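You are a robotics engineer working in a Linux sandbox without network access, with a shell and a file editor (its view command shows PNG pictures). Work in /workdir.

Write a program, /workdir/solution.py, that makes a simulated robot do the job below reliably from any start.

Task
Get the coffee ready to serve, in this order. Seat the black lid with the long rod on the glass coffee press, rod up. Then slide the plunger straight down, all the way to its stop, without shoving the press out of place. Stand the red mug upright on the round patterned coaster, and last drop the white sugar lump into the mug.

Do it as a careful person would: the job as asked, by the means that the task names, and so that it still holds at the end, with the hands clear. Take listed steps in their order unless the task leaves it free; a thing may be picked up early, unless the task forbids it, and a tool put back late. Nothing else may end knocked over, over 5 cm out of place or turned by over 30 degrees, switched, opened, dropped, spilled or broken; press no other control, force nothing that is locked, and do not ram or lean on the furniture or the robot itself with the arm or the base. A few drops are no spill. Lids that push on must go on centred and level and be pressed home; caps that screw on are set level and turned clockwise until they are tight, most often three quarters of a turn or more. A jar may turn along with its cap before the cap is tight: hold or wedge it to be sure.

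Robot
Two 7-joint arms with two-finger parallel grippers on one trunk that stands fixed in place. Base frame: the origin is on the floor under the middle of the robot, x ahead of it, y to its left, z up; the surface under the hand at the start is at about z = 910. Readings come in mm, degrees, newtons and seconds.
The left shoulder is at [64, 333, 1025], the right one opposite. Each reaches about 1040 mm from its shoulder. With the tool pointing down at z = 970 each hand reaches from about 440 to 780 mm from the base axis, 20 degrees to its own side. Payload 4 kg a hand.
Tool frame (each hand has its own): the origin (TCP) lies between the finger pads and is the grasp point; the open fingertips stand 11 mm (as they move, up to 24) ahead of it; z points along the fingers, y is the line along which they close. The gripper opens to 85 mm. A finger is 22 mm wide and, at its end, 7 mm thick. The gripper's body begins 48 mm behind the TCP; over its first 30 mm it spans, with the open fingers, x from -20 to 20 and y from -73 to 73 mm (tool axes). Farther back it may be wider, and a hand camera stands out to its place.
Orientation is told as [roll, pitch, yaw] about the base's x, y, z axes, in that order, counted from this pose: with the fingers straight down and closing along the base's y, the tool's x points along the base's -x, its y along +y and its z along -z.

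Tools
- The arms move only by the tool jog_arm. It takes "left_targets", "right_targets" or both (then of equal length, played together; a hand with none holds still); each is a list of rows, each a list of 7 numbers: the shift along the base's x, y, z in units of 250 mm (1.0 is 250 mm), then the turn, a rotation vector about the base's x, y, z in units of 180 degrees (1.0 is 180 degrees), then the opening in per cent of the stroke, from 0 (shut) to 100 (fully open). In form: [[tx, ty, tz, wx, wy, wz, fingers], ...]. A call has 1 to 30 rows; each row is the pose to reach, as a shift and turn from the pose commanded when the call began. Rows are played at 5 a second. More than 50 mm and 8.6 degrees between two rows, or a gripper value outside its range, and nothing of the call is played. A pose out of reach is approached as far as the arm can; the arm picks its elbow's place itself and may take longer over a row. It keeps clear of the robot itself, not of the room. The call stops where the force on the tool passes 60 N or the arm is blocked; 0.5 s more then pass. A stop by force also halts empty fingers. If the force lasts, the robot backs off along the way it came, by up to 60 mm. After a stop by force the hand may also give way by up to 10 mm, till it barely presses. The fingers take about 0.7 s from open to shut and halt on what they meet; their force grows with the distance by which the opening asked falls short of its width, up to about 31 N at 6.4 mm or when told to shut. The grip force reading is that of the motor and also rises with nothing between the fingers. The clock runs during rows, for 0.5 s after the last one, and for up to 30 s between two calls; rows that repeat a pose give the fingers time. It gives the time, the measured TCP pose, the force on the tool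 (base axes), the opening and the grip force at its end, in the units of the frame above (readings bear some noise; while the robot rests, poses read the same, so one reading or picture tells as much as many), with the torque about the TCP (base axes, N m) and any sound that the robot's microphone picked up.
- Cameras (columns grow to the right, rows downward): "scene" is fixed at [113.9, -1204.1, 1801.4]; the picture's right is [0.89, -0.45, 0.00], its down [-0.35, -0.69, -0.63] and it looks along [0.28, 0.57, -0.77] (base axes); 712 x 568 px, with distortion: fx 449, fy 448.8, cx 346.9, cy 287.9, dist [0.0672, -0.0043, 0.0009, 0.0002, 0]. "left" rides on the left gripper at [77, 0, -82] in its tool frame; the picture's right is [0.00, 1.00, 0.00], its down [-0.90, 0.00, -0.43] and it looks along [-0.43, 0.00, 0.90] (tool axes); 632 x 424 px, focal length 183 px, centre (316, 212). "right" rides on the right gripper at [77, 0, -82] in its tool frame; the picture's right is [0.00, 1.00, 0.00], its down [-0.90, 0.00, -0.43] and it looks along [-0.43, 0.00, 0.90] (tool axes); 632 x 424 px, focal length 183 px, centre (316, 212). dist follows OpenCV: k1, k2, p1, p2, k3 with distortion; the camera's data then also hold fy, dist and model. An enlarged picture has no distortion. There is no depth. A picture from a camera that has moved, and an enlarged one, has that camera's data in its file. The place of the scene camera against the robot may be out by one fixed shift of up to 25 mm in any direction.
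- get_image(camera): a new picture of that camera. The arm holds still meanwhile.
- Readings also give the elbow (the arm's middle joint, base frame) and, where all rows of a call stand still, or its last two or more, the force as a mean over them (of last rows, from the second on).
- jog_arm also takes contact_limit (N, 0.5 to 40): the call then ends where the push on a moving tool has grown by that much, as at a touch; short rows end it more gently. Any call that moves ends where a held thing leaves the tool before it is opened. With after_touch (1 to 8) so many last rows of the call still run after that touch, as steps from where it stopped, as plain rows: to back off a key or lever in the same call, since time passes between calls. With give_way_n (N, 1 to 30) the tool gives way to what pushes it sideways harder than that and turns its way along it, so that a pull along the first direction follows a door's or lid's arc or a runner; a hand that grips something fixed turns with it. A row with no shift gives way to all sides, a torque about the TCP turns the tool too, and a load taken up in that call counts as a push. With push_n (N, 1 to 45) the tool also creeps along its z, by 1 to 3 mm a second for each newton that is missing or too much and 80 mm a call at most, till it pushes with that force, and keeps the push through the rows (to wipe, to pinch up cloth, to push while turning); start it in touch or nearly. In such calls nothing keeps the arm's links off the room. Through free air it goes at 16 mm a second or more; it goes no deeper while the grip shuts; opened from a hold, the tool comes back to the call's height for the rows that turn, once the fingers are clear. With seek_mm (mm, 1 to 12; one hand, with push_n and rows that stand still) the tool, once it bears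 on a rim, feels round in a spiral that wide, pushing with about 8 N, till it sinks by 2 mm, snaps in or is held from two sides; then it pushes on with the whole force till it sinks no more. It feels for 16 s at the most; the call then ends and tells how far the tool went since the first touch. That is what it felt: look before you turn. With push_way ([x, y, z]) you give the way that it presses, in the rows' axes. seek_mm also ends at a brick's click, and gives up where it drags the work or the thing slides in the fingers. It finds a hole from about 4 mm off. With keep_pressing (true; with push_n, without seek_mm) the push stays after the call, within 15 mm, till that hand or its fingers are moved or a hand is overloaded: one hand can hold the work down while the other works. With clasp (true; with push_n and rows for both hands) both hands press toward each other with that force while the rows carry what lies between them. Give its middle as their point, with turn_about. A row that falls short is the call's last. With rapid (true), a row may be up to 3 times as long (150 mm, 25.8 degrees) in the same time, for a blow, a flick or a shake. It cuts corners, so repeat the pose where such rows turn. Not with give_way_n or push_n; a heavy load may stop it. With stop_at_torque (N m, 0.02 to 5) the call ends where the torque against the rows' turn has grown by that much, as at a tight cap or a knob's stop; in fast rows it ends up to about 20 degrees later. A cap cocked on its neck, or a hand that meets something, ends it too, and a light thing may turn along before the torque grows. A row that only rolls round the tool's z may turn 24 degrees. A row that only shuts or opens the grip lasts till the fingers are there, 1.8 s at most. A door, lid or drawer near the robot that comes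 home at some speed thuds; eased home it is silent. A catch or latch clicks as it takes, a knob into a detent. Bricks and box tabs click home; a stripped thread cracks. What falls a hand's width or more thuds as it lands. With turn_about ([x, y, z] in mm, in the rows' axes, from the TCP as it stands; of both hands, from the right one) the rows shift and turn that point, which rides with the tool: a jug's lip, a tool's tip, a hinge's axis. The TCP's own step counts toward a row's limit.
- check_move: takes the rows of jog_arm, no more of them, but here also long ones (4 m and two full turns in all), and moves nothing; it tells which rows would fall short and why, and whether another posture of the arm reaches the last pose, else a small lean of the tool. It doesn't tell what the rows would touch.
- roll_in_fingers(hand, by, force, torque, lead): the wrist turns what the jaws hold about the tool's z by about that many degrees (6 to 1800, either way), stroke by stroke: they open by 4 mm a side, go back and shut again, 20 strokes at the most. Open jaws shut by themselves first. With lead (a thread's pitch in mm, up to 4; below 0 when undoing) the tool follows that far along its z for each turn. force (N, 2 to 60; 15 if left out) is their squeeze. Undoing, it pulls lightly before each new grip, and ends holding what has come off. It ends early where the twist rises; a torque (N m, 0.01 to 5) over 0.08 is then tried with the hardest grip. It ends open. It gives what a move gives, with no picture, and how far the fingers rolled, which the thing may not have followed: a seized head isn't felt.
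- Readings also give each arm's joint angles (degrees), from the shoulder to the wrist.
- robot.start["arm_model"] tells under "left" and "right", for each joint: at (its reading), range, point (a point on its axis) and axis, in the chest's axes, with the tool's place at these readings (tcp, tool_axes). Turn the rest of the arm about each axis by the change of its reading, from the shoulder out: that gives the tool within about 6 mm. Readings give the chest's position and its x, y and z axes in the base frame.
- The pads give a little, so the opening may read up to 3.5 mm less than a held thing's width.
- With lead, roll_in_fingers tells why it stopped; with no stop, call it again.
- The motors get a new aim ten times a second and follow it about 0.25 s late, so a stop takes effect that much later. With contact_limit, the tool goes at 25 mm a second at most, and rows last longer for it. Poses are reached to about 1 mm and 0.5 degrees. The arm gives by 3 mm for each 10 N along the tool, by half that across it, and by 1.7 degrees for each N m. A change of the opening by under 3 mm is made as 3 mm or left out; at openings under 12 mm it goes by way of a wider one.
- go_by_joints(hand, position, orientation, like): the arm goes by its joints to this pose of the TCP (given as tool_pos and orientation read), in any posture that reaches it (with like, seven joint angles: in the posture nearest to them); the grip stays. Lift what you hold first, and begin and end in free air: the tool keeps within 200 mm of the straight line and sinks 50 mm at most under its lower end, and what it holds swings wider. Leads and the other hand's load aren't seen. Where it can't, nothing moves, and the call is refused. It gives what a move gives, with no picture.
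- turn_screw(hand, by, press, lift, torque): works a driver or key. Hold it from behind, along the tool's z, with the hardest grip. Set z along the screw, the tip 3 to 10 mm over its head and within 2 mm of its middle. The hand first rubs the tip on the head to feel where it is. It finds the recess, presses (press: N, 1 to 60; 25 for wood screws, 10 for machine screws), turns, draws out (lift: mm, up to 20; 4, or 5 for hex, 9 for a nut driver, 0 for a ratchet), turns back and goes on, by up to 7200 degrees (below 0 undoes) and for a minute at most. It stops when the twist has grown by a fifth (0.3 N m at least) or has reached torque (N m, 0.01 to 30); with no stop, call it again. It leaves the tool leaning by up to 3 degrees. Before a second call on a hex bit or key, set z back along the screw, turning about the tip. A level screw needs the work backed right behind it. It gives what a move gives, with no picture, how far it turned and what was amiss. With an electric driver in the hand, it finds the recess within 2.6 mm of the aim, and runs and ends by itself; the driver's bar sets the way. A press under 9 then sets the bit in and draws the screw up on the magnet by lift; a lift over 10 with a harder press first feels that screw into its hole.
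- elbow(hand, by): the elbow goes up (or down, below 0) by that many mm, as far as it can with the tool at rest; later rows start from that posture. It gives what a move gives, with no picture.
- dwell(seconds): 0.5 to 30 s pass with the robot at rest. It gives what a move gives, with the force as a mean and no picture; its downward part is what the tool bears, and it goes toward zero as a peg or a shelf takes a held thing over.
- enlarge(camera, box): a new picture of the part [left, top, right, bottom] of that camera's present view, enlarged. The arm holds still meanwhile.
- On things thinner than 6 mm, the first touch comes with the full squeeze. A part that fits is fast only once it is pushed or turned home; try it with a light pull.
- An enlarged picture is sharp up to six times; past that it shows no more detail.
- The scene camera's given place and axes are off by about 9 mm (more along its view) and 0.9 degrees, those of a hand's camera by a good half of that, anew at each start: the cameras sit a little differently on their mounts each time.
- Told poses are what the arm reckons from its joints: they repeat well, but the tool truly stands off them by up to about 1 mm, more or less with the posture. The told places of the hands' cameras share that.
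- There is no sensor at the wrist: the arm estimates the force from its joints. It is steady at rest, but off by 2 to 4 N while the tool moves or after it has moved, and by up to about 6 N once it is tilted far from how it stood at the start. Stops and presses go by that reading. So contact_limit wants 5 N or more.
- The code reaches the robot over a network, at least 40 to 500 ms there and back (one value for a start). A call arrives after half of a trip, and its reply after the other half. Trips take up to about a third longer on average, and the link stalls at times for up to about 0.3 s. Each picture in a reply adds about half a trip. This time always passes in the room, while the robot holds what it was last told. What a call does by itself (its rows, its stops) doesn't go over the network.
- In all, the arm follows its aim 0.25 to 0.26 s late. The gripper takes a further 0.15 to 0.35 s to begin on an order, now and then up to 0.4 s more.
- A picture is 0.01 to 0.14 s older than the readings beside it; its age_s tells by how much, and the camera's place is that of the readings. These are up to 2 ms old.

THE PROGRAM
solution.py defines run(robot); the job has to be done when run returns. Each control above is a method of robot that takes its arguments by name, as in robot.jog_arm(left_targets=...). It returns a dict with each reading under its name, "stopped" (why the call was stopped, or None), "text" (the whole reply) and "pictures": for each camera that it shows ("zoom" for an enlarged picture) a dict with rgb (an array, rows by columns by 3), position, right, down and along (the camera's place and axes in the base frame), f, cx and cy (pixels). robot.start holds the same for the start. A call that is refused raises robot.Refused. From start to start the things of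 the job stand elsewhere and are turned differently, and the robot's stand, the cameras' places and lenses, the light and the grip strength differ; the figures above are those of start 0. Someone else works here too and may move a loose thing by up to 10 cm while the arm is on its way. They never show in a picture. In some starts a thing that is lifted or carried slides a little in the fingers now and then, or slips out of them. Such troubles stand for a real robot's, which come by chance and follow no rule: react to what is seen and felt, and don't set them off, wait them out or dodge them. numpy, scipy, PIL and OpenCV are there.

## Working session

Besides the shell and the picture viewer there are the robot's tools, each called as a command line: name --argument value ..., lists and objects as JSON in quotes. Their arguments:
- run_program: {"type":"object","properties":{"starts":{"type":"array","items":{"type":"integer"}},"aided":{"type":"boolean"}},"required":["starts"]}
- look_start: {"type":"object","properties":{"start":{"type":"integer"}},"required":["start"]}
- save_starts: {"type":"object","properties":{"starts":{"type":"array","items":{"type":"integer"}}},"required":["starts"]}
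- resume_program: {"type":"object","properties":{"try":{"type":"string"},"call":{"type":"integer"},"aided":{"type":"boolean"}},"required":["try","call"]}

Start 0 reads:
time_s: 0.0
left_tool_pos: [375.2, -29.8, 1205.2]
left_orientation: [-0.1, 0.0, 0.0]
left_wrist_force: [0.0, 0.0, 0.0]
left_moment: [0.0, 0.0, 0.0]
left_grip_width: 85.1
left_finger_force: 0.0
left_joint angles: [49.9, 25.9, 3.0, 43.4, -1.5, 110.7, 132.2]
left_elbow: [182.0, 193.1, 1402.9]
right_tool_pos: [264.2, -376.3, 1252.8]
right_orientation: [0.0, 0.0, 0.0]
right_wrist_force: [0.0, 0.0, 0.0]
right_moment: [0.0, 0.0, 0.0]
right_grip_width: 85.1
right_finger_force: 0.2
right_joint angles: [-70.2, -14.3, -35.4, 76.7, -9.1, 114.7, -148.2]
right_elbow: [18.1, -231.1, 1431.9]
chest position: [-0.1, 0.1, 1024.7]
chest axes: [[1.0, 0.0, 0.0], [0.0, 1.0, 0.0], [0.0, 0.0, 1.0]]
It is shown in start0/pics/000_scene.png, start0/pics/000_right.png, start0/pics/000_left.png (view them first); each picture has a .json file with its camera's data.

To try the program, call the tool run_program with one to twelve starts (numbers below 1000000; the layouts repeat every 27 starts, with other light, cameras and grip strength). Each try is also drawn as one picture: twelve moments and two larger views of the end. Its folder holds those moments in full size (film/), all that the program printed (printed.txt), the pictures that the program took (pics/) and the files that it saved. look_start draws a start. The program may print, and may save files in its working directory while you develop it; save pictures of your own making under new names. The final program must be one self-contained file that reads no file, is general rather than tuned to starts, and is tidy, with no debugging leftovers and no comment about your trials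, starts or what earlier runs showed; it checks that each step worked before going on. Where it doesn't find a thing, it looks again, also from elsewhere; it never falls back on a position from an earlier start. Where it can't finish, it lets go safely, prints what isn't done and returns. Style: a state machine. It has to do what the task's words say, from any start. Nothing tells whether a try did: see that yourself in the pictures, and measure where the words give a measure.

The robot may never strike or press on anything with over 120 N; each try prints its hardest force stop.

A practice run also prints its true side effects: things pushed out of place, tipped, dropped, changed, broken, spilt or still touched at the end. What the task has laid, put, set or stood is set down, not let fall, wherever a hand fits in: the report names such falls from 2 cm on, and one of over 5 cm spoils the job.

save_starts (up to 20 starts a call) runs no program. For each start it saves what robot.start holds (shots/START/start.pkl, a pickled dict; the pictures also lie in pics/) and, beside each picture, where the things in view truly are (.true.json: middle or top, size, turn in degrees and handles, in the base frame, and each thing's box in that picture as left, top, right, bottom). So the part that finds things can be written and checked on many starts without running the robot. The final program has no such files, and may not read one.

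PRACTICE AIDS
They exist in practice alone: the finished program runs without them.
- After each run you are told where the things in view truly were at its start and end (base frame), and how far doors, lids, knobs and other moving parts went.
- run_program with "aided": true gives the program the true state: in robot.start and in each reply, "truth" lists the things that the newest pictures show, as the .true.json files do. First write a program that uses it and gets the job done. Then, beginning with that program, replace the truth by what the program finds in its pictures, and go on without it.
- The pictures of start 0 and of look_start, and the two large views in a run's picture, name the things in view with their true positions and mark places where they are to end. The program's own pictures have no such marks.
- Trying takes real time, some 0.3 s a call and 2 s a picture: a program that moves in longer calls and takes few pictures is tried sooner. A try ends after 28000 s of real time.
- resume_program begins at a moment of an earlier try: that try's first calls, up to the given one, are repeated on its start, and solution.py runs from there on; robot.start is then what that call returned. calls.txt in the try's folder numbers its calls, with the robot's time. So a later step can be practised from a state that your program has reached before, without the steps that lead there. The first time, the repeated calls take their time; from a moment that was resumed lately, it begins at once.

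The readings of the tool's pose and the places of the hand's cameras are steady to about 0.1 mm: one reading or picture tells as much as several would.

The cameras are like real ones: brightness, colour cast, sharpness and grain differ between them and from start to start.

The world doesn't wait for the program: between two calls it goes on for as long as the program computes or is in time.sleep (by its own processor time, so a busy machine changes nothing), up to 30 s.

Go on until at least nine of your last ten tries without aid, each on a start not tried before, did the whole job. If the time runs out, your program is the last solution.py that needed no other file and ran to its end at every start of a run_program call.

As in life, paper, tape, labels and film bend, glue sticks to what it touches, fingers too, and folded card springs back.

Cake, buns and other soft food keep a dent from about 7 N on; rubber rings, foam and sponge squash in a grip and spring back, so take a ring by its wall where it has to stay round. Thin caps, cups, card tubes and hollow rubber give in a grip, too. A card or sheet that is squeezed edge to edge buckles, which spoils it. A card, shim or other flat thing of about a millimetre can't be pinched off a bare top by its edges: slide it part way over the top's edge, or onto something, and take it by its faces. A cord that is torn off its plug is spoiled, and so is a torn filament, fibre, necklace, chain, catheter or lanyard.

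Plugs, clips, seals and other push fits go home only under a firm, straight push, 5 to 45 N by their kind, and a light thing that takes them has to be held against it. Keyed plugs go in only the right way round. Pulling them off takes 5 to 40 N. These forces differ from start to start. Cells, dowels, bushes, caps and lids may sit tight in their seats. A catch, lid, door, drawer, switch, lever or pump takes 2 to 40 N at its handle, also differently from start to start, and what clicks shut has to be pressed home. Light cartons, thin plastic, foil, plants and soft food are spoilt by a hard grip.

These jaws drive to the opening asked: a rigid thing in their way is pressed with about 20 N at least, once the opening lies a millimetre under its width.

```bash
cd /workdir; ls -laR . | head -50; cat start0/pics/*.json; nproc; free -g; python3 -V; python3 -c "import cv2, scipy, numpy; print(cv2.__version__, scipy.__version__, numpy.__version__)"; pip list 2>/dev/null
```

```text
.:
total 16
drwxr-xr-x  4 agent agent 4096 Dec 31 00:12 .
drwxr-xr-x 22 root  root  4096 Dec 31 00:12 ..
drwxr-xr-x  2 agent agent 4096 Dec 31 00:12 pics
drwxr-xr-x  3 agent agent 4096 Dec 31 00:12 start0

./pics:
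total 8
drwxr-xr-x 2 agent agent 4096 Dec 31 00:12 .
drwxr-xr-x 4 agent agent 4096 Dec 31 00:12 ..

./start0:
total 12
drwxr-xr-x 3 agent agent 4096 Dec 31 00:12 .
drwxr-xr-x 4 agent agent 4096 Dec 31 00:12 ..
drwxr-xr-x 2 agent agent 4096 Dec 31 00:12 pics

./start0/pics:
total 1696
drwxr-xr-x 2 agent agent   4096 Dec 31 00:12 .
drwxr-xr-x 3 agent agent   4096 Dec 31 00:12 ..
-rw-r--r-- 1 agent agent    189 Jan  1  1970 000_left.json
-rw-r--r-- 1 agent agent 475252 Jan  1  1970 000_left.png
-rw-r--r-- 1 agent agent    193 Jan  1  1970 000_right.json
-rw-r--r-- 1 agent agent 509044 Jan  1  1970 000_right.png
-rw-r--r-- 1 agent agent    275 Jan  1  1970 000_scene.json
-rw-r--r-- 1 agent agent 724112 Jan  1  1970 000_scene.png
{"position": [299.3, -29.5, 1285.8], "right": [0.0009, 1.0, -0.0021], "down": [0.903, 0.0, 0.4297], "along": [0.4297, -0.0023, -0.903], "f": 182.6, "cx": 316.0, "cy": 212.0, "age_s": 0.024}{"position": [186.4, -376.9, 1334.3], "right": [0.0015, 1.0, -0.0], "down": [0.9027, -0.0014, 0.4303], "along": [0.4303, -0.0007, -0.9027], "f": 182.6, "cx": 316.0, "cy": 212.0, "age_s": 0.024}{"position": [113.9, -1204.1, 1801.4], "right": [0.8934, -0.4492, 0.0], "down": [-0.3474, -0.6909, -0.634], "along": [0.2848, 0.5664, -0.7734], "f": 449.0, "cx": 346.9, "cy": 287.9, "fy": 448.8, "dist": [0.0672, -0.0043, 0.0009, 0.0002, 0], "model": "radial", "age_s": 0.053}2
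               total        used        free      shared  buff/cache   available
Mem:               3           0           3           0           0           3
Swap:              0           0           0
Python 3.13.15
4.12.0 1.16.1 2.3.5
```

View /workdir/start0/pics/000_scene.png

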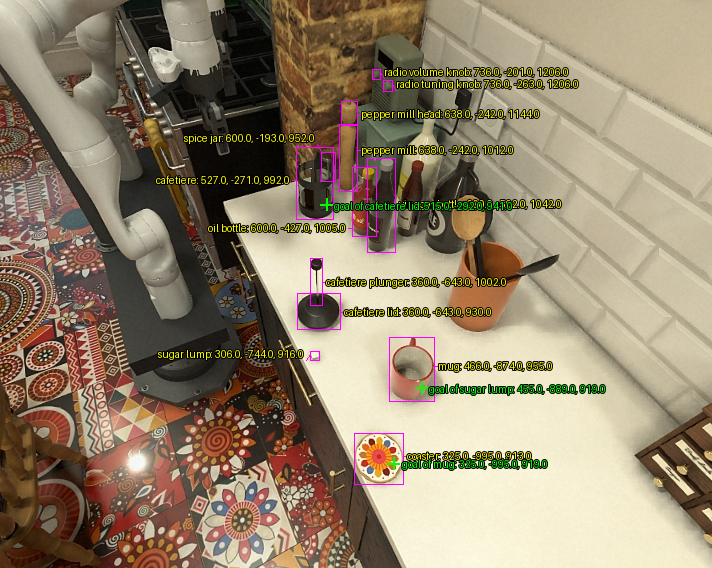

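View /workdir/start0/pics/000_right.png

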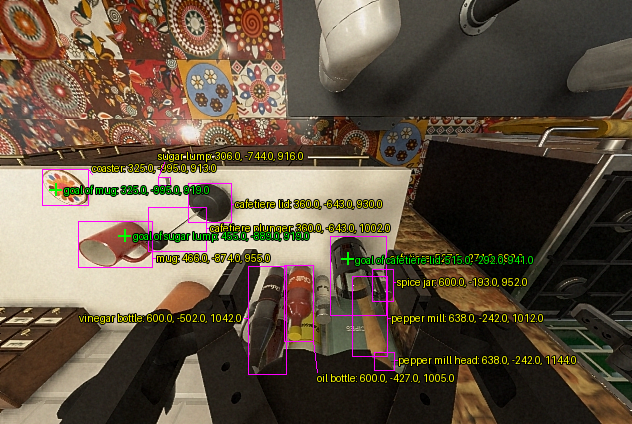

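View /workdir/start0/pics/000_left.png

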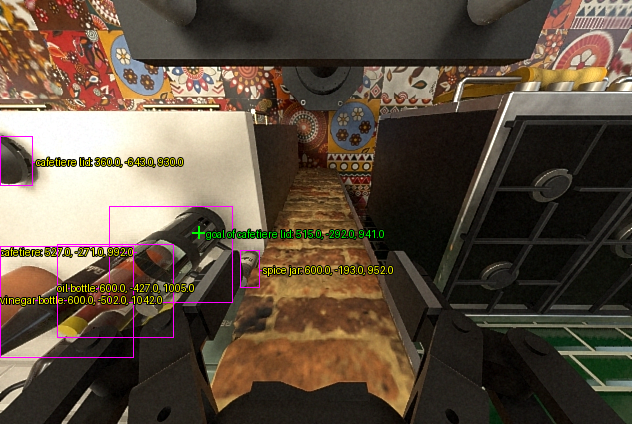

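save_starts --starts '[0,1,2,3,4,5,6,7,8,9,10,11,12,13,14,15,16,17,18,19]'

```text
shots/0: start.pkl, pics/000_scene.true.json, pics/000_right.true.json, pics/000_left.true.json
shots/1: start.pkl, pics/000_scene.true.json, pics/000_right.true.json, pics/000_left.true.json
shots/2: start.pkl, pics/000_scene.true.json, pics/000_right.true.json, pics/000_left.true.json
shots/3: start.pkl, pics/000_scene.true.json, pics/000_right.true.json, pics/000_left.true.json
shots/4: start.pkl, pics/000_scene.true.json, pics/000_right.true.json, pics/000_left.true.json
shots/5: start.pkl, pics/000_scene.true.json, pics/000_right.true.json, pics/000_left.true.json
shots/6: start.pkl, pics/000_scene.true.json, pics/000_right.true.json, pics/000_left.true.json
shots/7: start.pkl, pics/000_scene.true.json, pics/000_right.true.json, pics/000_left.true.json
shots/8: start.pkl, pics/000_scene.true.json, pics/000_right.true.json, pics/000_left.true.json
shots/9: start.pkl, pics/000_scene.true.json, pics/000_right.true.json, pics/000_left.true.json
shots/10: start.pkl, pics/000_scene.true.json, pics/000_right.true.json, pics/000_left.true.json
shots/11: start.pkl, pics/000_scene.true.json, pics/000_right.true.json, pics/000_left.true.json
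shots/12: start.pkl, pics/000_scene.true.json, pics/000_right.true.json, pics/000_left.true.json
shots/13: start.pkl, pics/000_scene.true.json, pics/000_right.true.json, pics/000_left.true.json
shots/14: start.pkl, pics/000_scene.true.json, pics/000_right.true.json, pics/000_left.true.json
shots/15: start.pkl, pics/000_scene.true.json, pics/000_right.true.json, pics/000_left.true.json
shots/16: start.pkl, pics/000_scene.true.json, pics/000_right.true.json, pics/000_left.true.json
shots/17: start.pkl, pics/000_scene.true.json, pics/000_right.true.json, pics/000_left.true.json
shots/18: start.pkl, pics/000_scene.true.json, pics/000_right.true.json, pics/000_left.true.json
shots/19: start.pkl, pics/000_scene.true.json, pics/000_right.true.json, pics/000_left.true.json
```

```bash
cd /workdir; ls -R shots | head -40
```

```text
shots:
0
1
10
11
12
13
14
15
16
17
18
19
2
3
4
5
6
7
8
9

shots/0:
pics
start.pkl

shots/0/pics:
000_left.json
000_left.png
000_left.true.json
000_right.json
000_right.png
000_right.true.json
000_scene.json
000_scene.png
000_scene.true.json

shots/1:
pics
start.pkl
```

```bash
cd /workdir; cat shots/0/pics/000_scene.true.json; echo; python3 -c "
import pickle
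d=pickle.load(open('shots/0/start.pkl','rb'))
for k,v in d.items():
    if k=='pictures':
        for c,p in v.items(): print(c,{a:(b if a!='rgb' else b.shape) for a,b in p.items()})
    else: print(k,v)
"
```

```text
{"time_s": 0.0, "things": [{"name": "cafetiere lid", "centre": [360.0, -643.0, 930.0], "size": [100.0, 100.0, 40.0], "yaw": -15.0, "tilt": 0, "foot_top_z": [910.0, 950.0], "box": [297, 293, 340, 329]}, {"name": "cafetiere", "centre": [527.0, -271.0, 992.0], "size": [143.0, 94.0, 165.0], "yaw": 60.0, "tilt": 0, "foot_top_z": [910.0, 1075.0], "box": [296, 147, 333, 219]}, {"name": "cafetiere plunger", "centre": [360.0, -643.0, 1002.0], "handles": [[360.0, -643.0, 1089.0]], "moves": "slides", "axis": [0.0, 0.0, -1.0], "now": 0.5, "shut_open": [0.0, 130.0], "box": [310, 258, 322, 305]}, {"name": "mug", "centre": [466.0, -874.0, 955.0], "size": [119.0, 80.0, 90.0], "yaw": 55.0, "tilt": 0, "foot_top_z": [910.0, 1000.0], "handles": [[496.0, -831.0, 961.0]], "box": [389, 337, 434, 401]}, {"name": "coaster", "centre": [325.0, -995.0, 913.0], "size": [92.0, 92.0, 6.0], "yaw": -62.0, "tilt": 0, "foot_top_z": [910.0, 916.0], "box": [354, 433, 403, 484]}, {"name": "sugar lump", "centre": [306.0, -744.0, 916.0], "size": [16.0, 16.0, 12.0], "yaw": 172.0, "tilt": 0, "foot_top_z": [910.0, 922.0], "box": [310, 351, 319, 360]}, {"name": "pepper mill head", "centre": [638.0, -242.0, 1144.0], "handles": [[638.0, -242.0, 1150.0]], "moves": "turns", "axis": [0.0, 0.0, -1.0], "pivot": [638.0, -242.0, 1116.0], "now": 0.0, "shut_open": [0.0, 360.0], "box": [341, 101, 357, 125]}, {"name": "spice jar", "centre": [600.0, -193.0, 952.0], "size": [40.0, 40.0, 85.0], "yaw": -90.0, "tilt": 0, "foot_top_z": [910.0, 995.0], "box": [321, 152, 335, 181]}, {"name": "pepper mill", "centre": [638.0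, -242.0, 1012.0], "size": [48.0, 48.0, 205.0], "yaw": -90.0, "tilt": 0, "foot_top_z": [910.0, 1115.0], "box": [339, 124, 357, 191]}, {"name": "radio volume knob", "centre": [736.0, -201.0, 1206.0], "handles": [[733.0, -201.0, 1206.0]], "moves": "turns", "axis": [1.0, 0.0, 0.0], "pivot": [743.0, -201.0, 1206.0], "now": 0.0, "shut_open": [0.0, 140.0], "box": [372, 69, 380, 79]}, {"name": "radio tuning knob", "centre": [736.0, -263.0, 1206.0], "handles": [[733.0, -263.0, 1206.0]], "moves": "turns", "axis": [1.0, 0.0, 0.0], "pivot": [743.0, -263.0, 1206.0], "now": 0.0, "shut_open": [0.0, 180.0], "box": [383, 80, 392, 91]}, {"name": "vinegar bottle", "centre": [600.0, -502.0, 1042.0], "size": [58.0, 58.0, 265.0], "yaw": -90.0, "tilt": 0, "foot_top_z": [910.0, 1175.0], "box": [367, 158, 395, 252]}, {"name": "oil bottle", "centre": [600.0, -427.0, 1005.0], "size": [72.0, 72.0, 190.0], "yaw": -90.0, "tilt": 0, "foot_top_z": [910.0, 1100.0], "box": [352, 167, 376, 236]}]}
stopped None
text time_s: 0.0
left_tool_pos: [375.2, -29.8, 1205.2]
left_orientation: [-0.1, 0.0, 0.0]
left_wrist_force: [0.0, 0.0, 0.0]
left_moment: [0.0, 0.0, 0.0]
left_grip_width: 85.1
left_finger_force: 0.0
left_joint angles: [49.9, 25.9, 3.0, 43.4, -1.5, 110.7, 132.2]
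left_elbow: [182.0, 193.1, 1402.9]
right_tool_pos: [264.2, -376.3, 1252.8]
right_orientation: [0.0, 0.0, 0.0]
right_wrist_force: [0.0, 0.0, 0.0]
right_moment: [0.0, 0.0, 0.0]
right_grip_width: 85.1
right_finger_force: 0.2
right_joint angles: [-70.2, -14.3, -35.4, 76.7, -9.1, 114.7, -148.2]
right_elbow: [18.1, -231.1, 1431.9]
chest position: [-0.1, 0.1, 1024.7]
chest axes: [[1.0, 0.0, 0.0], [0.0, 1.0, 0.0], [0.0, 0.0, 1.0]]
time_s 0.0
left_tool_pos [375.2, -29.8, 1205.2]
left_orientation [-0.1, 0.0, 0.0]
left_wrist_force [0.0, 0.0, 0.0]
left_moment [0.0, 0.0, 0.0]
left_grip_width 85.1
left_finger_force 0.0
left_joint angles [49.9, 25.9, 3.0, 43.4, -1.5, 110.7, 132.2]
left_elbow [182.0, 193.1, 1402.9]
right_tool_pos [264.2, -376.3, 1252.8]
right_orientation [0.0, 0.0, 0.0]
right_wrist_force [0.0, 0.0, 0.0]
right_moment [0.0, 0.0, 0.0]
right_grip_width 85.1
right_finger_force 0.2
right_joint angles [-70.2, -14.3, -35.4, 76.7, -9.1, 114.7, -148.2]
right_elbow [18.1, -231.1, 1431.9]
chest position [-0.1, 0.1, 1024.7]
chest axes [[1.0, 0.0, 0.0], [0.0, 1.0, 0.0], [0.0, 0.0, 1.0]]
scene {'position': array([  113.9, -1204.1,  1801.4]), 'right': array([ 0.8934, -0.4492,  0.    ]), 'down': array([-0.3474, -0.6909, -0.634 ]), 'along': array([ 0.2848,  0.5664, -0.7734]), 'f': 449.0, 'cx': 346.9, 'cy': 287.9, 'fy': 448.8, 'dist': array([ 0.0672, -0.0043,  0.0009,  0.0002,  0.    ]), 'model': 'radial', 'age_s': 0.053, 'rgb': (568, 712, 3)}
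right {'position': array([ 186.4, -376.9, 1334.3]), 'right': array([ 0.0015,  1.    , -0.    ]), 'down': array([ 0.9027, -0.0014,  0.4303]), 'along': array([ 4.303e-01, -7.000e-04, -9.027e-01]), 'f': 182.6, 'cx': 316.0, 'cy': 212.0, 'age_s': 0.024, 'rgb': (424, 632, 3)}
left {'position': array([ 299.3,  -29.5, 1285.8]), 'right': array([ 9.0e-04,  1.0e+00, -2.1e-03]), 'down': array([0.903 , 0.    , 0.4297]), 'along': array([ 0.4297, -0.0023, -0.903 ]), 'f': 182.6, 'cx': 316.0, 'cy': 212.0, 'age_s': 0.024, 'rgb': (424, 632, 3)}
arm_model {'left': {'at': [49.94, 25.88, 3.04, 43.35, -1.5, 110.73, 132.22], 'range': [[-175.0, 175.0], [-126.0, 126.0], [-175.0, 175.0], [2.0, 145.0], [-175.0, 175.0], [-117.0, 117.0], [-175.0, 175.0]], 'point': [[60.0, 330.0, -128.4], [64.1, 333.5, 0.0], [128.1, 267.3, 189.3], [182.5, 192.7, 378.4], [308.9, 44.2, 452.3], [375.5, -29.1, 489.9], [375.3, -29.6, 322.5]], 'axis': [[0.0, 0.0, -1.0], [0.7654, 0.6436, 0.0], [0.2809, -0.334, 0.8997], [0.7335, 0.6793, 0.0232], [0.6291, -0.6915, 0.3551], [0.74, 0.6726, -0.0013], [-0.0002, -0.0018, -1.0]], 'slides': [False, False, False, False, False, False, False], 'tcp': [375.3, -29.8, 180.4], 'tool_axes': [[-1.0, -0.0009, 0.0002], [-0.0009, 1.0, -0.0018], [-0.0002, -0.0018, -1.0]]}, 'right': {'at': [-70.22, -14.27, -35.45, 76.73, -9.08, 114.69, -148.18], 'range': [[-175.0, 175.0], [-126.0, 126.0], [-175.0, 175.0], [2.0, 145.0], [-175.0, 175.0], [-117.0, 117.0], [-175.0, 175.0]], 'point': [[60.0, -330.0, -128.4], [54.9, -331.8, 0.0], [31.4, -285.2, 203.9], [17.5, -231.3, 406.9], [182.1, -326.0, 493.1], [264.0, -376.5, 537.3], [264.2, -376.4, 369.9]], 'axis': [[0.0, 0.0, 1.0], [0.941, 0.3384, 0.0], [0.0834, -0.2319, -0.9692], [0.5764, 0.8046, -0.1429], [-0.772, 0.4789, -0.4179], [0.527, 0.8499, 0.0004], [-0.0004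, -0.0002, 1.0]], 'slides': [False, False, False, False, False, False, False], 'tcp': [264.2, -376.3, 227.8], 'tool_axes': [[-1.0, -0.0003, -0.0004], [-0.0003, 1.0, 0.0002], [0.0004, 0.0002, -1.0]]}}
```

save_starts --starts '[20,21,22,23,24,25,26,27,28,29,30,31,32,33,34,35,36,37,38,39]'

```text
shots/20: start.pkl, pics/000_scene.true.json, pics/000_right.true.json, pics/000_left.true.json
shots/21: start.pkl, pics/000_scene.true.json, pics/000_right.true.json, pics/000_left.true.json
shots/22: start.pkl, pics/000_scene.true.json, pics/000_right.true.json, pics/000_left.true.json
shots/23: start.pkl, pics/000_scene.true.json, pics/000_right.true.json, pics/000_left.true.json
shots/24: start.pkl, pics/000_scene.true.json, pics/000_right.true.json, pics/000_left.true.json
shots/25: start.pkl, pics/000_scene.true.json, pics/000_right.true.json, pics/000_left.true.json
shots/26: start.pkl, pics/000_scene.true.json, pics/000_right.true.json, pics/000_left.true.json
shots/27: start.pkl, pics/000_scene.true.json, pics/000_right.true.json, pics/000_left.true.json
shots/28: start.pkl, pics/000_scene.true.json, pics/000_right.true.json, pics/000_left.true.json
shots/29: start.pkl, pics/000_scene.true.json, pics/000_right.true.json, pics/000_left.true.json
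shots/30: start.pkl, pics/000_scene.true.json, pics/000_right.true.json, pics/000_left.true.json
shots/31: start.pkl, pics/000_scene.true.json, pics/000_right.true.json, pics/000_left.true.json
shots/32: start.pkl, pics/000_scene.true.json, pics/000_right.true.json, pics/000_left.true.json
shots/33: start.pkl, pics/000_scene.true.json, pics/000_right.true.json, pics/000_left.true.json
shots/34: start.pkl, pics/000_scene.true.json, pics/000_right.true.json, pics/000_left.true.json
shots/35: start.pkl, pics/000_scene.true.json, pics/000_right.true.json, pics/000_left.true.json
shots/36: start.pkl, pics/000_scene.true.json, pics/000_right.true.json, pics/000_left.true.json
shots/37: start.pkl, pics/000_scene.true.json, pics/000_right.true.json, pics/000_left.true.json
shots/38: start.pkl, pics/000_scene.true.json, pics/000_right.true.json, pics/000_left.true.json
shots/39: start.pkl, pics/000_scene.true.json, pics/000_right.true.json, pics/000_left.true.json
```

```bash
cd /workdir; mkdir -p dev view; cat > dev/tab.py <<'E'
import json,pickle,glob
for s in range(40):
    d=pickle.load(open(f'shots/{s}/start.pkl','rb'))
    th={}
    for c in ['left','right','scene']:
        for t in json.load(open(f'shots/{s}/pics/000_{c}.true.json'))['things']: th[t['name']]=t
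    print(s,'cam',d['scene']['position'],d['scene']['along'],round(d['scene']['f']),d['scene']['rgb'].shape,'L',d['left_tool_pos'],d['left_orientation'],'R',d['right_tool_pos'],d['right_orientation'],d['chest position'], d['right']['f'])
    for n in ['cafetiere','cafetiere lid','cafetiere plunger','mug','coaster','sugar lump']:
        t=th.get(n)
        if t: print('    ',n,t['centre'],t.get('size'),t.get('yaw'),t.get('handles'),t.get('shut_open'))
        else: print('    ',n,'NONE')
    print('    others',[(n,[int(x) for x in t['centre']]) for n,t in th.items() if n not in ['cafetiere','cafetiere lid','cafetiere plunger','mug','coaster','sugar lump']])
E
python3 dev/tab.py | head -220
python3 - <<'E'
import cv2,numpy as np
for k in range(5):
    ims=[]
    for s in range(k*6,k*6+6):
        im=cv2.imread(f'/workdir/shots/{s}/pics/000_scene.png')
        im=cv2.resize(im,(660,526))
        cv2.putText(im,str(s),(5,30),0,1,(0,255,0),2)
        ims.append(im)
    cv2.imwrite(f'/workdir/view/m{k}.png',np.vstack([np.hstack(ims[:3]),np.hstack(ims[3:])]))
E
```

```text
Traceback (most recent call last):
  File "/workdir/dev/tab.py", line 7, in <module>
    print(s,'cam',d['scene']['position'],d['scene']['along'],round(d['scene']['f']),d['scene']['rgb'].shape,'L',d['left_tool_pos'],d['left_orientation'],'R',d['right_tool_pos'],d['right_orientation'],d['chest position'], d['right']['f'])
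                  ~^^^^^^^^^
KeyError: 'scene'
```

View /workdir/view/m0.png

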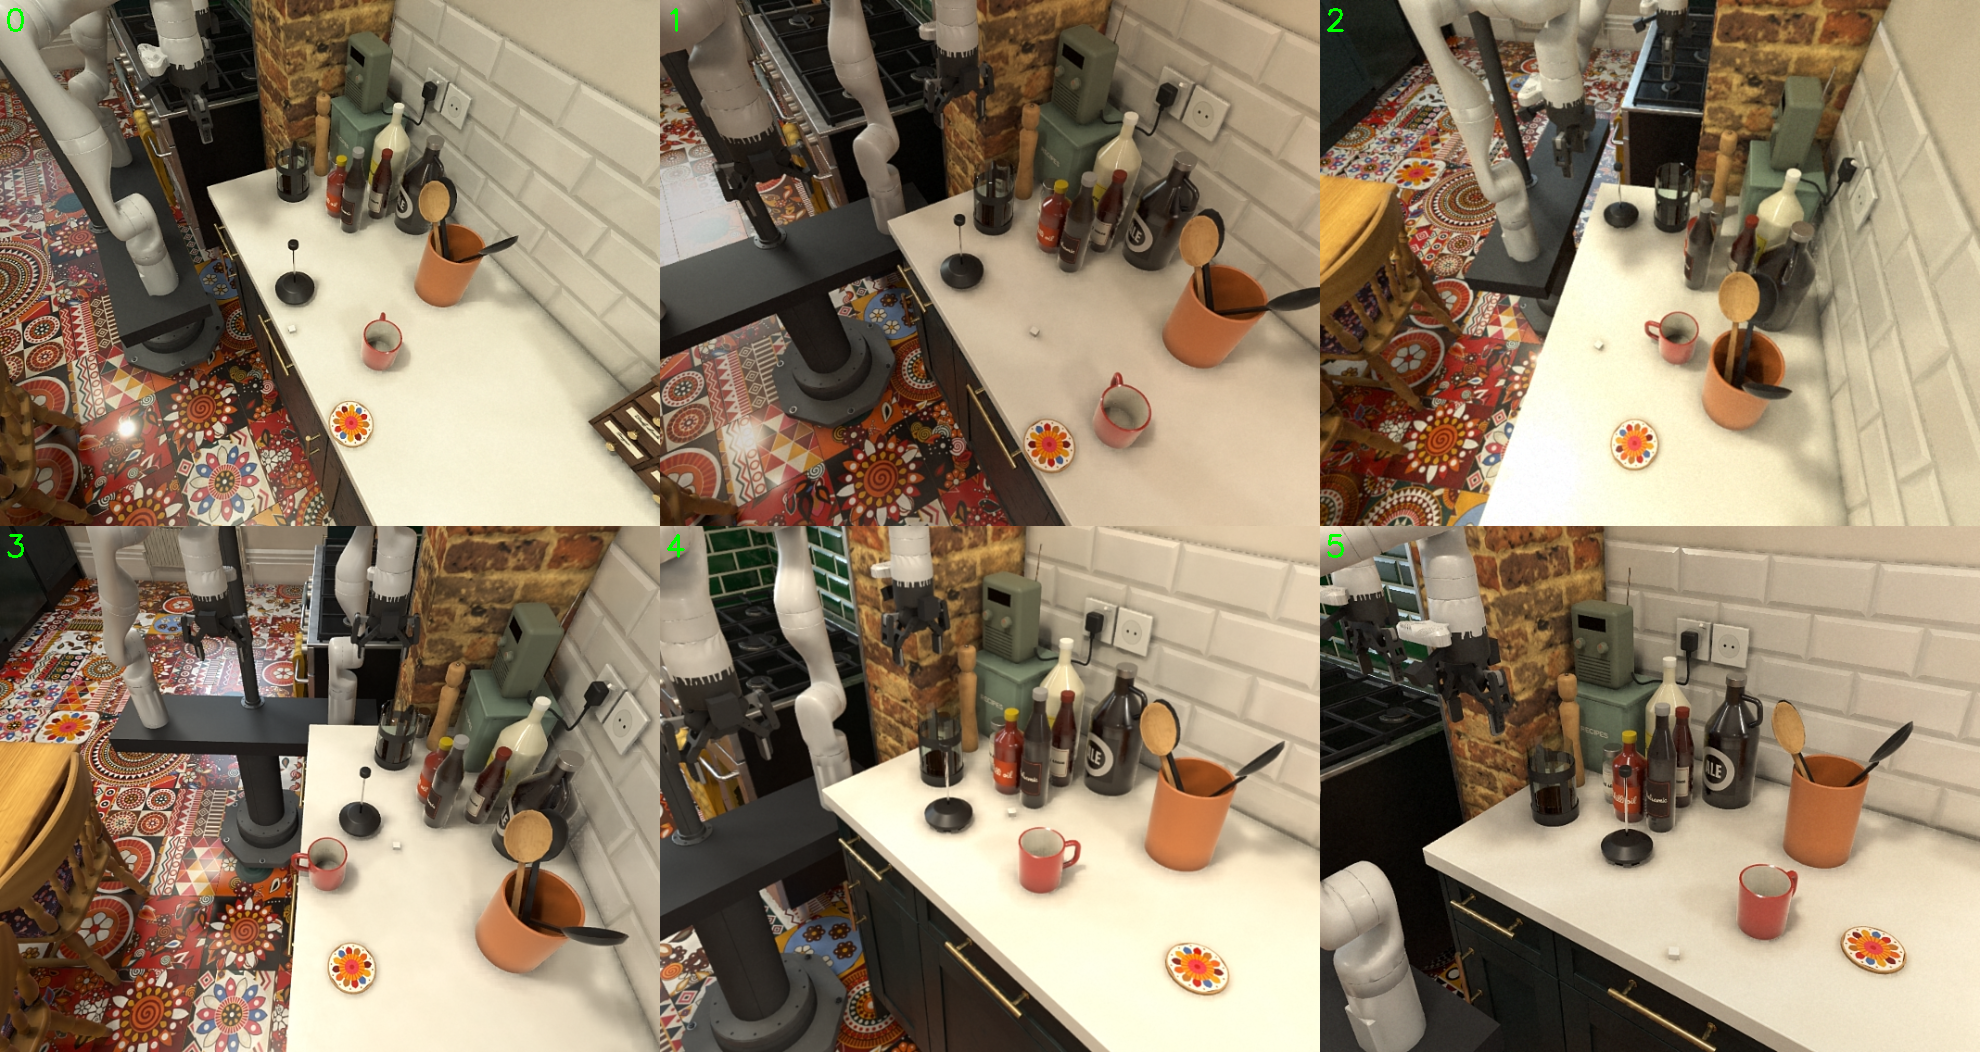

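```bash
cd /workdir; cat > dev/tab.py <<'E'
import json,pickle,glob,numpy as np
for s in range(40):
    d=pickle.load(open(f'shots/{s}/start.pkl','rb'))
    P=d['pictures']
    th={}
    for c in ['left','right','scene']:
        for t in json.load(open(f'shots/{s}/pics/000_{c}.true.json'))['things']: th[t['name']]=t
    I=lambda v:[int(round(x)) for x in v]
    print(s,'cam',I(P['scene']['position']),round(P['scene']['f']),P['scene']['rgb'].shape[:2],'L',I(d['left_tool_pos']),I(d['left_orientation']),'R',I(d['right_tool_pos']),I(d['right_orientation']),I(d['chest position']), P['right']['f'],P['right']['rgb'].shape[:2], 'roomyaw',th.get('vinegar bottle',th.get('oil bottle',{})).get('yaw'))
    o='    '
    for n in ['cafetiere','cafetiere lid','mug','coaster','sugar lump']:
        t=th.get(n)
        if t: o+=f"{n[-6:]} {I(t['centre'])} {I(t['size'])} {int(t['yaw'])}; "
        else: o+=n+' NONE; '
    print(o)
E
python3 dev/tab.py
```

```text
0 cam [114, -1204, 1801] 449 (568, 712) L [375, -30, 1205] [0, 0, 0] R [264, -376, 1253] [0, 0, 0] [0, 0, 1025] 182.6 (424, 632) roomyaw -90.0
    etiere [527, -271, 992] [143, 94, 165] 60; re lid [360, -643, 930] [100, 100, 40] -15; mug [466, -874, 955] [119, 80, 90] 55; oaster [325, -995, 913] [92, 92, 6] -62; r lump [306, -744, 916] [16, 16, 12] 172; 
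1 cam [1063, 73, 1763] 501 (568, 712) L [294, 457, 1205] [0, 0, 0] R [370, 70, 1205] [0, 0, 0] [0, 0, 1025] 182.6 (424, 632) roomyaw 0.0
    etiere [321, 527, 992] [143, 94, 165] 150; re lid [457, 365, 930] [100, 100, 40] 50; mug [888, 451, 955] [119, 80, 90] 146; oaster [873, 319, 913] [92, 92, 6] 91; r lump [669, 424, 916] [16, 16, 12] 114; 
2 cam [575, -1167, 1765] 458 (568, 712) L [459, -5, 1205] [0, 0, 0] R [310, -446, 1205] [0, 0, 0] [0, 0, 1025] 182.6 (424, 632) roomyaw -90.0
    etiere [527, -271, 992] [143, 94, 165] 60; re lid [373, -305, 930] [100, 100, 40] 170; mug [558, -694, 955] [119, 80, 90] 168; oaster [519, -911, 913] [92, 92, 6] 59; r lump [404, -719, 916] [16, 16, 12] 62; 
3 cam [1225, 293, 1757] 458 (568, 712) L [361, 407, 1205] [0, 0, 0] R [374, 44, 1205] [0, 0, 0] [0, 0, 1025] 182.6 (424, 632) roomyaw 0.0
    etiere [371, 477, 992] [143, 94, 165] 150; re lid [617, 368, 930] [100, 100, 40] 168; mug [763, 273, 955] [119, 80, 90] -94; oaster [957, 343, 913] [92, 92, 6] 130; r lump [685, 451, 916] [16, 16, 12] 179; 
4 cam [1218, -170, 1675] 608 (568, 712) L [320, 439, 1205] [0, 0, 0] R [460, 10, 1204] [0, 0, 0] [0, 0, 1025] 182.6 (424, 632) roomyaw 0.0
    etiere [321, 477, 992] [143, 94, 165] 150; re lid [478, 376, 930] [100, 100, 40] 90; mug [730, 408, 955] [119, 80, 90] 65; oaster [1014, 434, 913] [92, 92, 6] 60; r lump [554, 484, 916] [16, 16, 12] 147; 
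5 cam [-214, -1007, 1585] 609 (568, 712) L [376, -12, 1206] [0, 0, 0] R [320, -331, 1205] [0, 0, 0] [0, 0, 1025] 182.6 (424, 632) roomyaw -90.0
    etiere [527, -271, 992] [143, 94, 165] 60; re lid [486, -498, 930] [100, 100, 40] 13; mug [469, -793, 955] [119, 80, 90] -20; oaster [494, -950, 913] [92, 92, 6] 96; r lump [314, -706, 916] [16, 16, 12] -61; 
6 cam [952, -165, 1734] 634 (568, 712) L [358, 409, 1205] [0, 0, 0] R [375, 25, 1205] [0, 0, 0] [0, 0, 1025] 182.6 (424, 632) roomyaw 0.0
    etiere [321, 527, 992] [143, 94, 165] 150; re lid [471, 367, 930] [100, 100, 40] 57; mug [689, 383, 955] [119, 80, 90] 145; oaster [885, 464, 913] [92, 92, 6] 101; r lump [651, 526, 916] [16, 16, 12] -132; 
7 cam [1056, 31, 1854] 510 (568, 712) L [349, 417, 1205] [0, 0, 0] R [375, 33, 1205] [0, 0, 0] [0, 0, 1025] 182.6 (424, 632) roomyaw 0.0
    etiere [321, 477, 992] [143, 94, 165] 150; re lid [571, 371, 930] [100, 100, 40] -73; mug [748, 484, 955] [119, 80, 90] -91; oaster [960, 401, 913] [92, 92, 6] -26; r lump [838, 267, 916] [16, 16, 12] -97; 
8 cam [84, -1176, 1670] 499 (568, 712) L [370, -67, 1205] [0, 0, 0] R [296, -456, 1205] [0, 0, 0] [0, 0, 1025] 182.6 (424, 632) roomyaw -90.0
    etiere [527, -271, 992] [143, 94, 165] 60; re lid [417, -527, 930] [100, 100, 40] 127; mug [552, -853, 955] [119, 80, 90] -57; oaster [399, -906, 913] [92, 92, 6] 59; r lump [405, -645, 916] [16, 16, 12] 120; 
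9 cam [1176, 426, 1794] 498 (568, 712) L [311, 338, 1225] [0, 0, 0] R [376, 17, 1204] [0, 0, 0] [0, 0, 1025] 182.6 (424, 632) roomyaw 0.0
    etiere [321, 477, 992] [143, 94, 165] 150; re lid [550, 378, 930] [100, 100, 40] -28; mug [811, 365, 955] [119, 80, 90] 134; oaster [960, 328, 913] [92, 92, 6] -27; r lump [500, 475, 916] [16, 16, 12] 81; 
10 cam [349, -1332, 1599] 494 (568, 712) L [372, -58, 1205] [0, 0, 0] R [305, -450, 1205] [0, 0, 0] [0, 0, 1025] 182.6 (424, 632) roomyaw -90.0
    etiere [527, -271, 992] [143, 94, 165] 60; re lid [332, -368, 930] [100, 100, 40] 100; mug [347, -562, 955] [119, 80, 90] -3; oaster [523, -932, 913] [92, 92, 6] 44; r lump [357, -711, 916] [16, 16, 12] -82; 
11 cam [-26, -1320, 1938] 763 (568, 712) L [376, -24, 1205] [0, 0, 0] R [362, -406, 1205] [0, 0, 0] [0, 0, 1025] 182.6 (424, 632) roomyaw -90.0
    etiere [527, -271, 992] [143, 94, 165] 60; re lid [403, -629, 930] [100, 100, 40] -139; mug [557, -681, 955] [119, 80, 90] 170; oaster [528, -866, 913] [92, 92, 6] -170; r lump [584, -573, 916] [16, 16, 12] 141; 
12 cam [-120, -1084, 1706] 541 (568, 712) L [375, -34, 1206] [0, 0, 0] R [314, -444, 1205] [0, 0, 0] [0, 0, 1025] 182.6 (424, 632) roomyaw -90.0
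    etiere [527, -271, 992] [143, 94, 165] 60; re lid [360, -265, 930] [100, 100, 40] -119; mug [501, -671, 955] [119, 80, 90] 160; oaster [616, -977, 913] [92, 92, 6] 108; r lump [301, -550, 916] [16, 16, 12] -26; 
13 cam [-33, -1106, 1680] 569 (568, 712) L [371, -62, 1205] [0, 0, 0] R [318, -332, 1205] [0, 0, 0] [0, 0, 1025] 182.6 (424, 632) roomyaw -90.0
    etiere [527, -271, 992] [143, 94, 165] 60; re lid [331, -710, 930] [100, 100, 40] 89; mug [314, -857, 955] [119, 80, 90] 82; oaster [542, -901, 913] [92, 92, 6] 161; r lump [361, -500, 916] [16, 16, 12] 76; 
14 cam [953, -427, 1985] 763 (568, 712) L [324, 436, 1205] [0, 0, 0] R [376, 4, 1231] [0, 0, 0] [0, 0, 1025] 182.6 (424, 632) roomyaw 0.0
    etiere [321, 477, 992] [143, 94, 165] 150; re lid [574, 419, 930] [100, 100, 40] 2; mug [784, 512, 955] [119, 80, 90] -91; oaster [842, 279, 913] [92, 92, 6] 2; r lump [704, 471, 916] [16, 16, 12] -96; 
15 cam [707, -194, 1767] 702 (568, 712) L [299, 349, 1232] [0, 0, 0] R [372, 58, 1206] [0, 0, 0] [0, 0, 1025] 182.6 (424, 632) roomyaw 0.0
    etiere [321, 477, 992] [143, 94, 165] 150; re lid [444, 313, 930] [100, 100, 40] -46; mug [741, 461, 955] [119, 80, 90] -82; oaster [814, 298, 913] [92, 92, 6] 3; r lump [516, 464, 916] [16, 16, 12] 30; 
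16 cam [-151, -989, 1601] 588 (568, 712) L [376, -10, 1205] [0, 0, 0] R [312, -337, 1205] [0, 0, 0] [0, 0, 1025] 182.6 (424, 632) roomyaw -90.0
    etiere [527, -271, 992] [143, 94, 165] 60; re lid [470, -518, 930] [100, 100, 40] -134; mug [501, -828, 955] [119, 80, 90] -25; oaster [344, -823, 913] [92, 92, 6] -168; r lump [436, -635, 916] [16, 16, 12] -94; 
17 cam [1234, 652, 1565] 592 (568, 712) L [310, 340, 1205] [0, 0, 0] R [375, 26, 1205] [0, 0, 0] [0, 0, 1025] 182.6 (424, 632) roomyaw 0.0
    etiere [321, 477, 992] [143, 94, 165] 150; re lid [498, 290, 930] [100, 100, 40] -123; mug [820, 495, 955] [119, 80, 90] 136; oaster [910, 276, 913] [92, 92, 6] -103; r lump [667, 353, 916] [16, 16, 12] -19; 
18 cam [1210, 488, 1814] 439 (568, 712) L [320, 440, 1205] [0, 0, 0] R [375, 28, 1232] [0, 0, 0] [0, 0, 1025] 182.6 (424, 632) roomyaw 0.0
    etiere [321, 477, 992] [143, 94, 165] 150; re lid [587, 288, 930] [100, 100, 40] -12; mug [768, 378, 955] [119, 80, 90] 82; oaster [1011, 453, 913] [92, 92, 6] 74; r lump [869, 447, 916] [16, 16, 12] -111; 
19 cam [1586, 231, 1706] 763 (568, 712) L [354, 413, 1205] [0, 0, 0] R [460, 2, 1205] [0, 0, 0] [0, 0, 1025] 182.6 (424, 632) roomyaw 0.0
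    etiere [371, 477, 992] [143, 94, 165] 150; re lid [536, 270, 930] [100, 100, 40] -177; mug [781, 345, 955] [119, 80, 90] 177; oaster [754, 505, 913] [92, 92, 6] -24; r lump [911, 282, 916] [16, 16, 12] -81; 
20 cam [1200, 499, 1714] 470 (568, 712) L [335, 428, 1205] [0, 0, 0] R [369, 73, 1206] [0, 0, 0] [0, 0, 1025] 182.6 (424, 632) roomyaw 0.0
    etiere [321, 527, 992] [143, 94, 165] 150; re lid [337, 331, 930] [100, 100, 40] -170; mug [721, 383, 955] [119, 80, 90] -173; oaster [897, 520, 913] [92, 92, 6] -31; r lump [551, 500, 916] [16, 16, 12] -134; 
21 cam [634, -1441, 2049] 649 (568, 712) L [373, -50, 1205] [0, 0, 0] R [275, -369, 1244] [0, 0, 0] [0, 0, 1025] 182.6 (424, 632) roomyaw -90.0
    etiere [527, -271, 992] [143, 94, 165] 60; re lid [490, -487, 930] [100, 100, 40] -96; mug [533, -651, 955] [119, 80, 90] -146; oaster [410, -966, 913] [92, 92, 6] 38; r lump [306, -754, 916] [16, 16, 12] -139; 
22 cam [300, -1305, 1702] 456 (568, 712) L [373, -50, 1205] [0, 0, 0] R [313, -444, 1205] [0, 0, 0] [0, 0, 1025] 182.6 (424, 632) roomyaw -90.0
    etiere [527, -271, 992] [143, 94, 165] 60; re lid [418, -583, 930] [100, 100, 40] 167; mug [458, -725, 955] [119, 80, 90] -157; oaster [362, -973, 913] [92, 92, 6] 63; r lump [299, -487, 916] [16, 16, 12] -138; 
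23 cam [1155, 258, 1655] 499 (568, 712) L [354, 412, 1205] [0, 0, 0] R [376, 10, 1205] [0, 0, 0] [0, 0, 1025] 182.6 (424, 632) roomyaw 0.0
    etiere [321, 477, 992] [143, 94, 165] 150; re lid [496, 351, 930] [100, 100, 40] -163; mug [652, 333, 955] [119, 80, 90] -43; oaster [804, 304, 913] [92, 92, 6] 49; r lump [670, 489, 916] [16, 16, 12] -84; 
24 cam [1353, -124, 2093] 656 (568, 712) L [320, 330, 1257] [0, 0, 0] R [372, 55, 1206] [0, 0, 0] [0, 0, 1025] 182.6 (424, 632) roomyaw 0.0
    etiere [321, 477, 992] [143, 94, 165] 150; re lid [758, 283, 930] [100, 100, 40] 163; mug [522, 350, 955] [119, 80, 90] -126; oaster [1027, 357, 913] [92, 92, 6] 129; r lump [830, 422, 916] [16, 16, 12] 66; 
25 cam [660, -1055, 1857] 475 (568, 712) L [374, -33, 1205] [0, 0, 0] R [358, -409, 1205] [0, 0, 0] [0, 0, 1025] 182.6 (424, 632) roomyaw -90.0
    etiere [527, -271, 992] [143, 94, 165] 60; re lid [335, -264, 930] [100, 100, 40] 72; mug [559, -681, 955] [119, 80, 90] 98; oaster [437, -945, 913] [92, 92, 6] -19; r lump [301, -837, 916] [16, 16, 12] 96; 
26 cam [803, -246, 1767] 656 (568, 712) L [264, 377, 1244] [0, 0, 0] R [375, 32, 1205] [0, 0, 0] [0, 0, 1025] 182.6 (424, 632) roomyaw 0.0
    etiere [371, 477, 992] [143, 94, 165] 150; re lid [570, 433, 930] [100, 100, 40] -1; mug [738, 502, 955] [119, 80, 90] -67; oaster [930, 399, 913] [92, 92, 6] 107; r lump [718, 293, 916] [16, 16, 12] 176; 
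27 cam [506, -1402, 2143] 620 (568, 712) L [372, -54, 1205] [0, 0, 0] R [348, -418, 1205] [0, 0, 0] [0, 0, 1025] 182.6 (424, 632) roomyaw -90.0
    etiere [527, -271, 992] [143, 94, 165] 60; re lid [360, -643, 930] [100, 100, 40] -15; mug [466, -874, 955] [119, 80, 90] 55; oaster [325, -995, 913] [92, 92, 6] -62; r lump [306, -744, 916] [16, 16, 12] 172; 
28 cam [1242, 436, 1623] 508 (568, 712) L [316, 333, 1205] [0, 0, 0] R [374, 32, 1232] [0, 0, 0] [0, 0, 1025] 182.6 (424, 632) roomyaw 0.0
    etiere [321, 527, 992] [143, 94, 165] 150; re lid [457, 365, 930] [100, 100, 40] 50; mug [888, 451, 955] [119, 80, 90] 146; oaster [873, 319, 913] [92, 92, 6] 91; r lump [669, 424, 916] [16, 16, 12] 114; 
29 cam [91, -1220, 1629] 539 (568, 712) L [460, -2, 1205] [0, 0, 0] R [296, -456, 1205] [0, 0, 0] [0, 0, 1025] 182.6 (424, 632) roomyaw -90.0
    etiere [527, -271, 992] [143, 94, 165] 60; re lid [373, -305, 930] [100, 100, 40] 170; mug [558, -694, 955] [119, 80, 90] 168; oaster [519, -911, 913] [92, 92, 6] 59; r lump [404, -719, 916] [16, 16, 12] 62; 
30 cam [606, -234, 1841] 602 (568, 712) L [328, 433, 1205] [0, 0, 0] R [374, 36, 1205] [0, 0, 0] [0, 0, 1025] 182.6 (424, 632) roomyaw 0.0
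    etiere [371, 477, 992] [143, 94, 165] 150; re lid [617, 368, 930] [100, 100, 40] 168; mug [763, 273, 955] [119, 80, 90] -94; oaster [957, 343, 913] [92, 92, 6] 130; r lump [685, 451, 916] [16, 16, 12] 179; 
31 cam [1002, -92, 1879] 624 (568, 712) L [258, 380, 1248] [0, 0, 0] R [374, 41, 1205] [0, 0, 0] [0, 0, 1025] 182.6 (424, 632) roomyaw 0.0
    etiere [321, 477, 992] [143, 94, 165] 150; re lid [478, 376, 930] [100, 100, 40] 90; mug [730, 408, 955] [119, 80, 90] 65; oaster [1014, 434, 913] [92, 92, 6] 60; r lump [554, 484, 916] [16, 16, 12] 147; 
32 cam [363, -1124, 1841] 471 (568, 712) L [374, -40, 1205] [0, 0, 0] R [354, -412, 1205] [0, 0, 0] [0, 0, 1025] 182.6 (424, 632) roomyaw -90.0
    etiere [527, -271, 992] [143, 94, 165] 60; re lid [486, -498, 930] [100, 100, 40] 13; mug [469, -793, 955] [119, 80, 90] -20; oaster [494, -950, 913] [92, 92, 6] 96; r lump [314, -706, 916] [16, 16, 12] -61; 
33 cam [821, 730, 1842] 567 (568, 712) L [274, 370, 1230] [0, 0, 0] R [460, 1, 1205] [0, 0, 0] [0, 0, 1025] 182.6 (424, 632) roomyaw 0.0
    etiere [321, 527, 992] [143, 94, 165] 150; re lid [471, 367, 930] [100, 100, 40] 57; mug [689, 383, 955] [119, 80, 90] 145; oaster [885, 464, 913] [92, 92, 6] 101; r lump [651, 526, 916] [16, 16, 12] -132; 
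34 cam [1093, -313, 1572] 639 (568, 712) L [356, 410, 1205] [0, 0, 0] R [375, 26, 1205] [0, 0, 0] [0, 0, 1025] 182.6 (424, 632) roomyaw 0.0
    etiere [321, 477, 992] [143, 94, 165] 150; re lid [571, 371, 930] [100, 100, 40] -73; mug [748, 484, 955] [119, 80, 90] -91; oaster [960, 401, 913] [92, 92, 6] -26; r lump [838, 267, 916] [16, 16, 12] -97; 
35 cam [694, -1228, 1661] 542 (568, 712) L [376, -16, 1205] [0, 0, 0] R [306, -343, 1244] [0, 0, 0] [0, 0, 1025] 182.6 (424, 632) roomyaw -90.0
    etiere [527, -271, 992] [143, 94, 165] 60; re lid [417, -527, 930] [100, 100, 40] 127; mug [552, -853, 955] [119, 80, 90] -57; oaster [399, -906, 913] [92, 92, 6] 59; r lump [405, -645, 916] [16, 16, 12] 120; 
36 cam [1351, 196, 1591] 490 (568, 712) L [311, 339, 1233] [0, 0, 0] R [374, 45, 1205] [0, 0, 0] [0, 0, 1025] 182.6 (424, 632) roomyaw 0.0
    etiere [321, 477, 992] [143, 94, 165] 150; re lid [550, 378, 930] [100, 100, 40] -28; mug [811, 365, 955] [119, 80, 90] 134; oaster [960, 328, 913] [92, 92, 6] -27; r lump [500, 475, 916] [16, 16, 12] 81; 
37 cam [93, -1249, 1642] 538 (568, 712) L [375, -25, 1205] [0, 0, 0] R [333, -429, 1205] [0, 0, 0] [0, 0, 1025] 182.6 (424, 632) roomyaw -90.0
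    etiere [527, -271, 992] [143, 94, 165] 60; re lid [332, -368, 930] [100, 100, 40] 100; mug [347, -562, 955] [119, 80, 90] -3; oaster [523, -932, 913] [92, 92, 6] 44; r lump [357, -711, 916] [16, 16, 12] -82; 
38 cam [-21, -1070, 2128] 763 (568, 712) L [370, -70, 1206] [0, 0, 0] R [306, -449, 1205] [0, 0, 0] [0, 0, 1025] 182.6 (424, 632) roomyaw -90.0
    etiere [527, -271, 992] [143, 94, 165] 60; re lid [403, -629, 930] [100, 100, 40] -139; mug [557, -681, 955] [119, 80, 90] 170; oaster [528, -866, 913] [92, 92, 6] -170; r lump [584, -573, 916] [16, 16, 12] 141; 
39 cam [375, -1154, 1873] 487 (568, 712) L [375, -34, 1205] [0, 0, 0] R [320, -439, 1205] [0, 0, 0] [0, 0, 1025] 182.6 (424, 632) roomyaw -90.0
    etiere [527, -271, 992] [143, 94, 165] 60; re lid [360, -265, 930] [100, 100, 40] -119; mug [501, -671, 955] [119, 80, 90] 160; oaster [616, -977, 913] [92, 92, 6] 108; r lump [301, -550, 916] [16, 16, 12] -26; 
```

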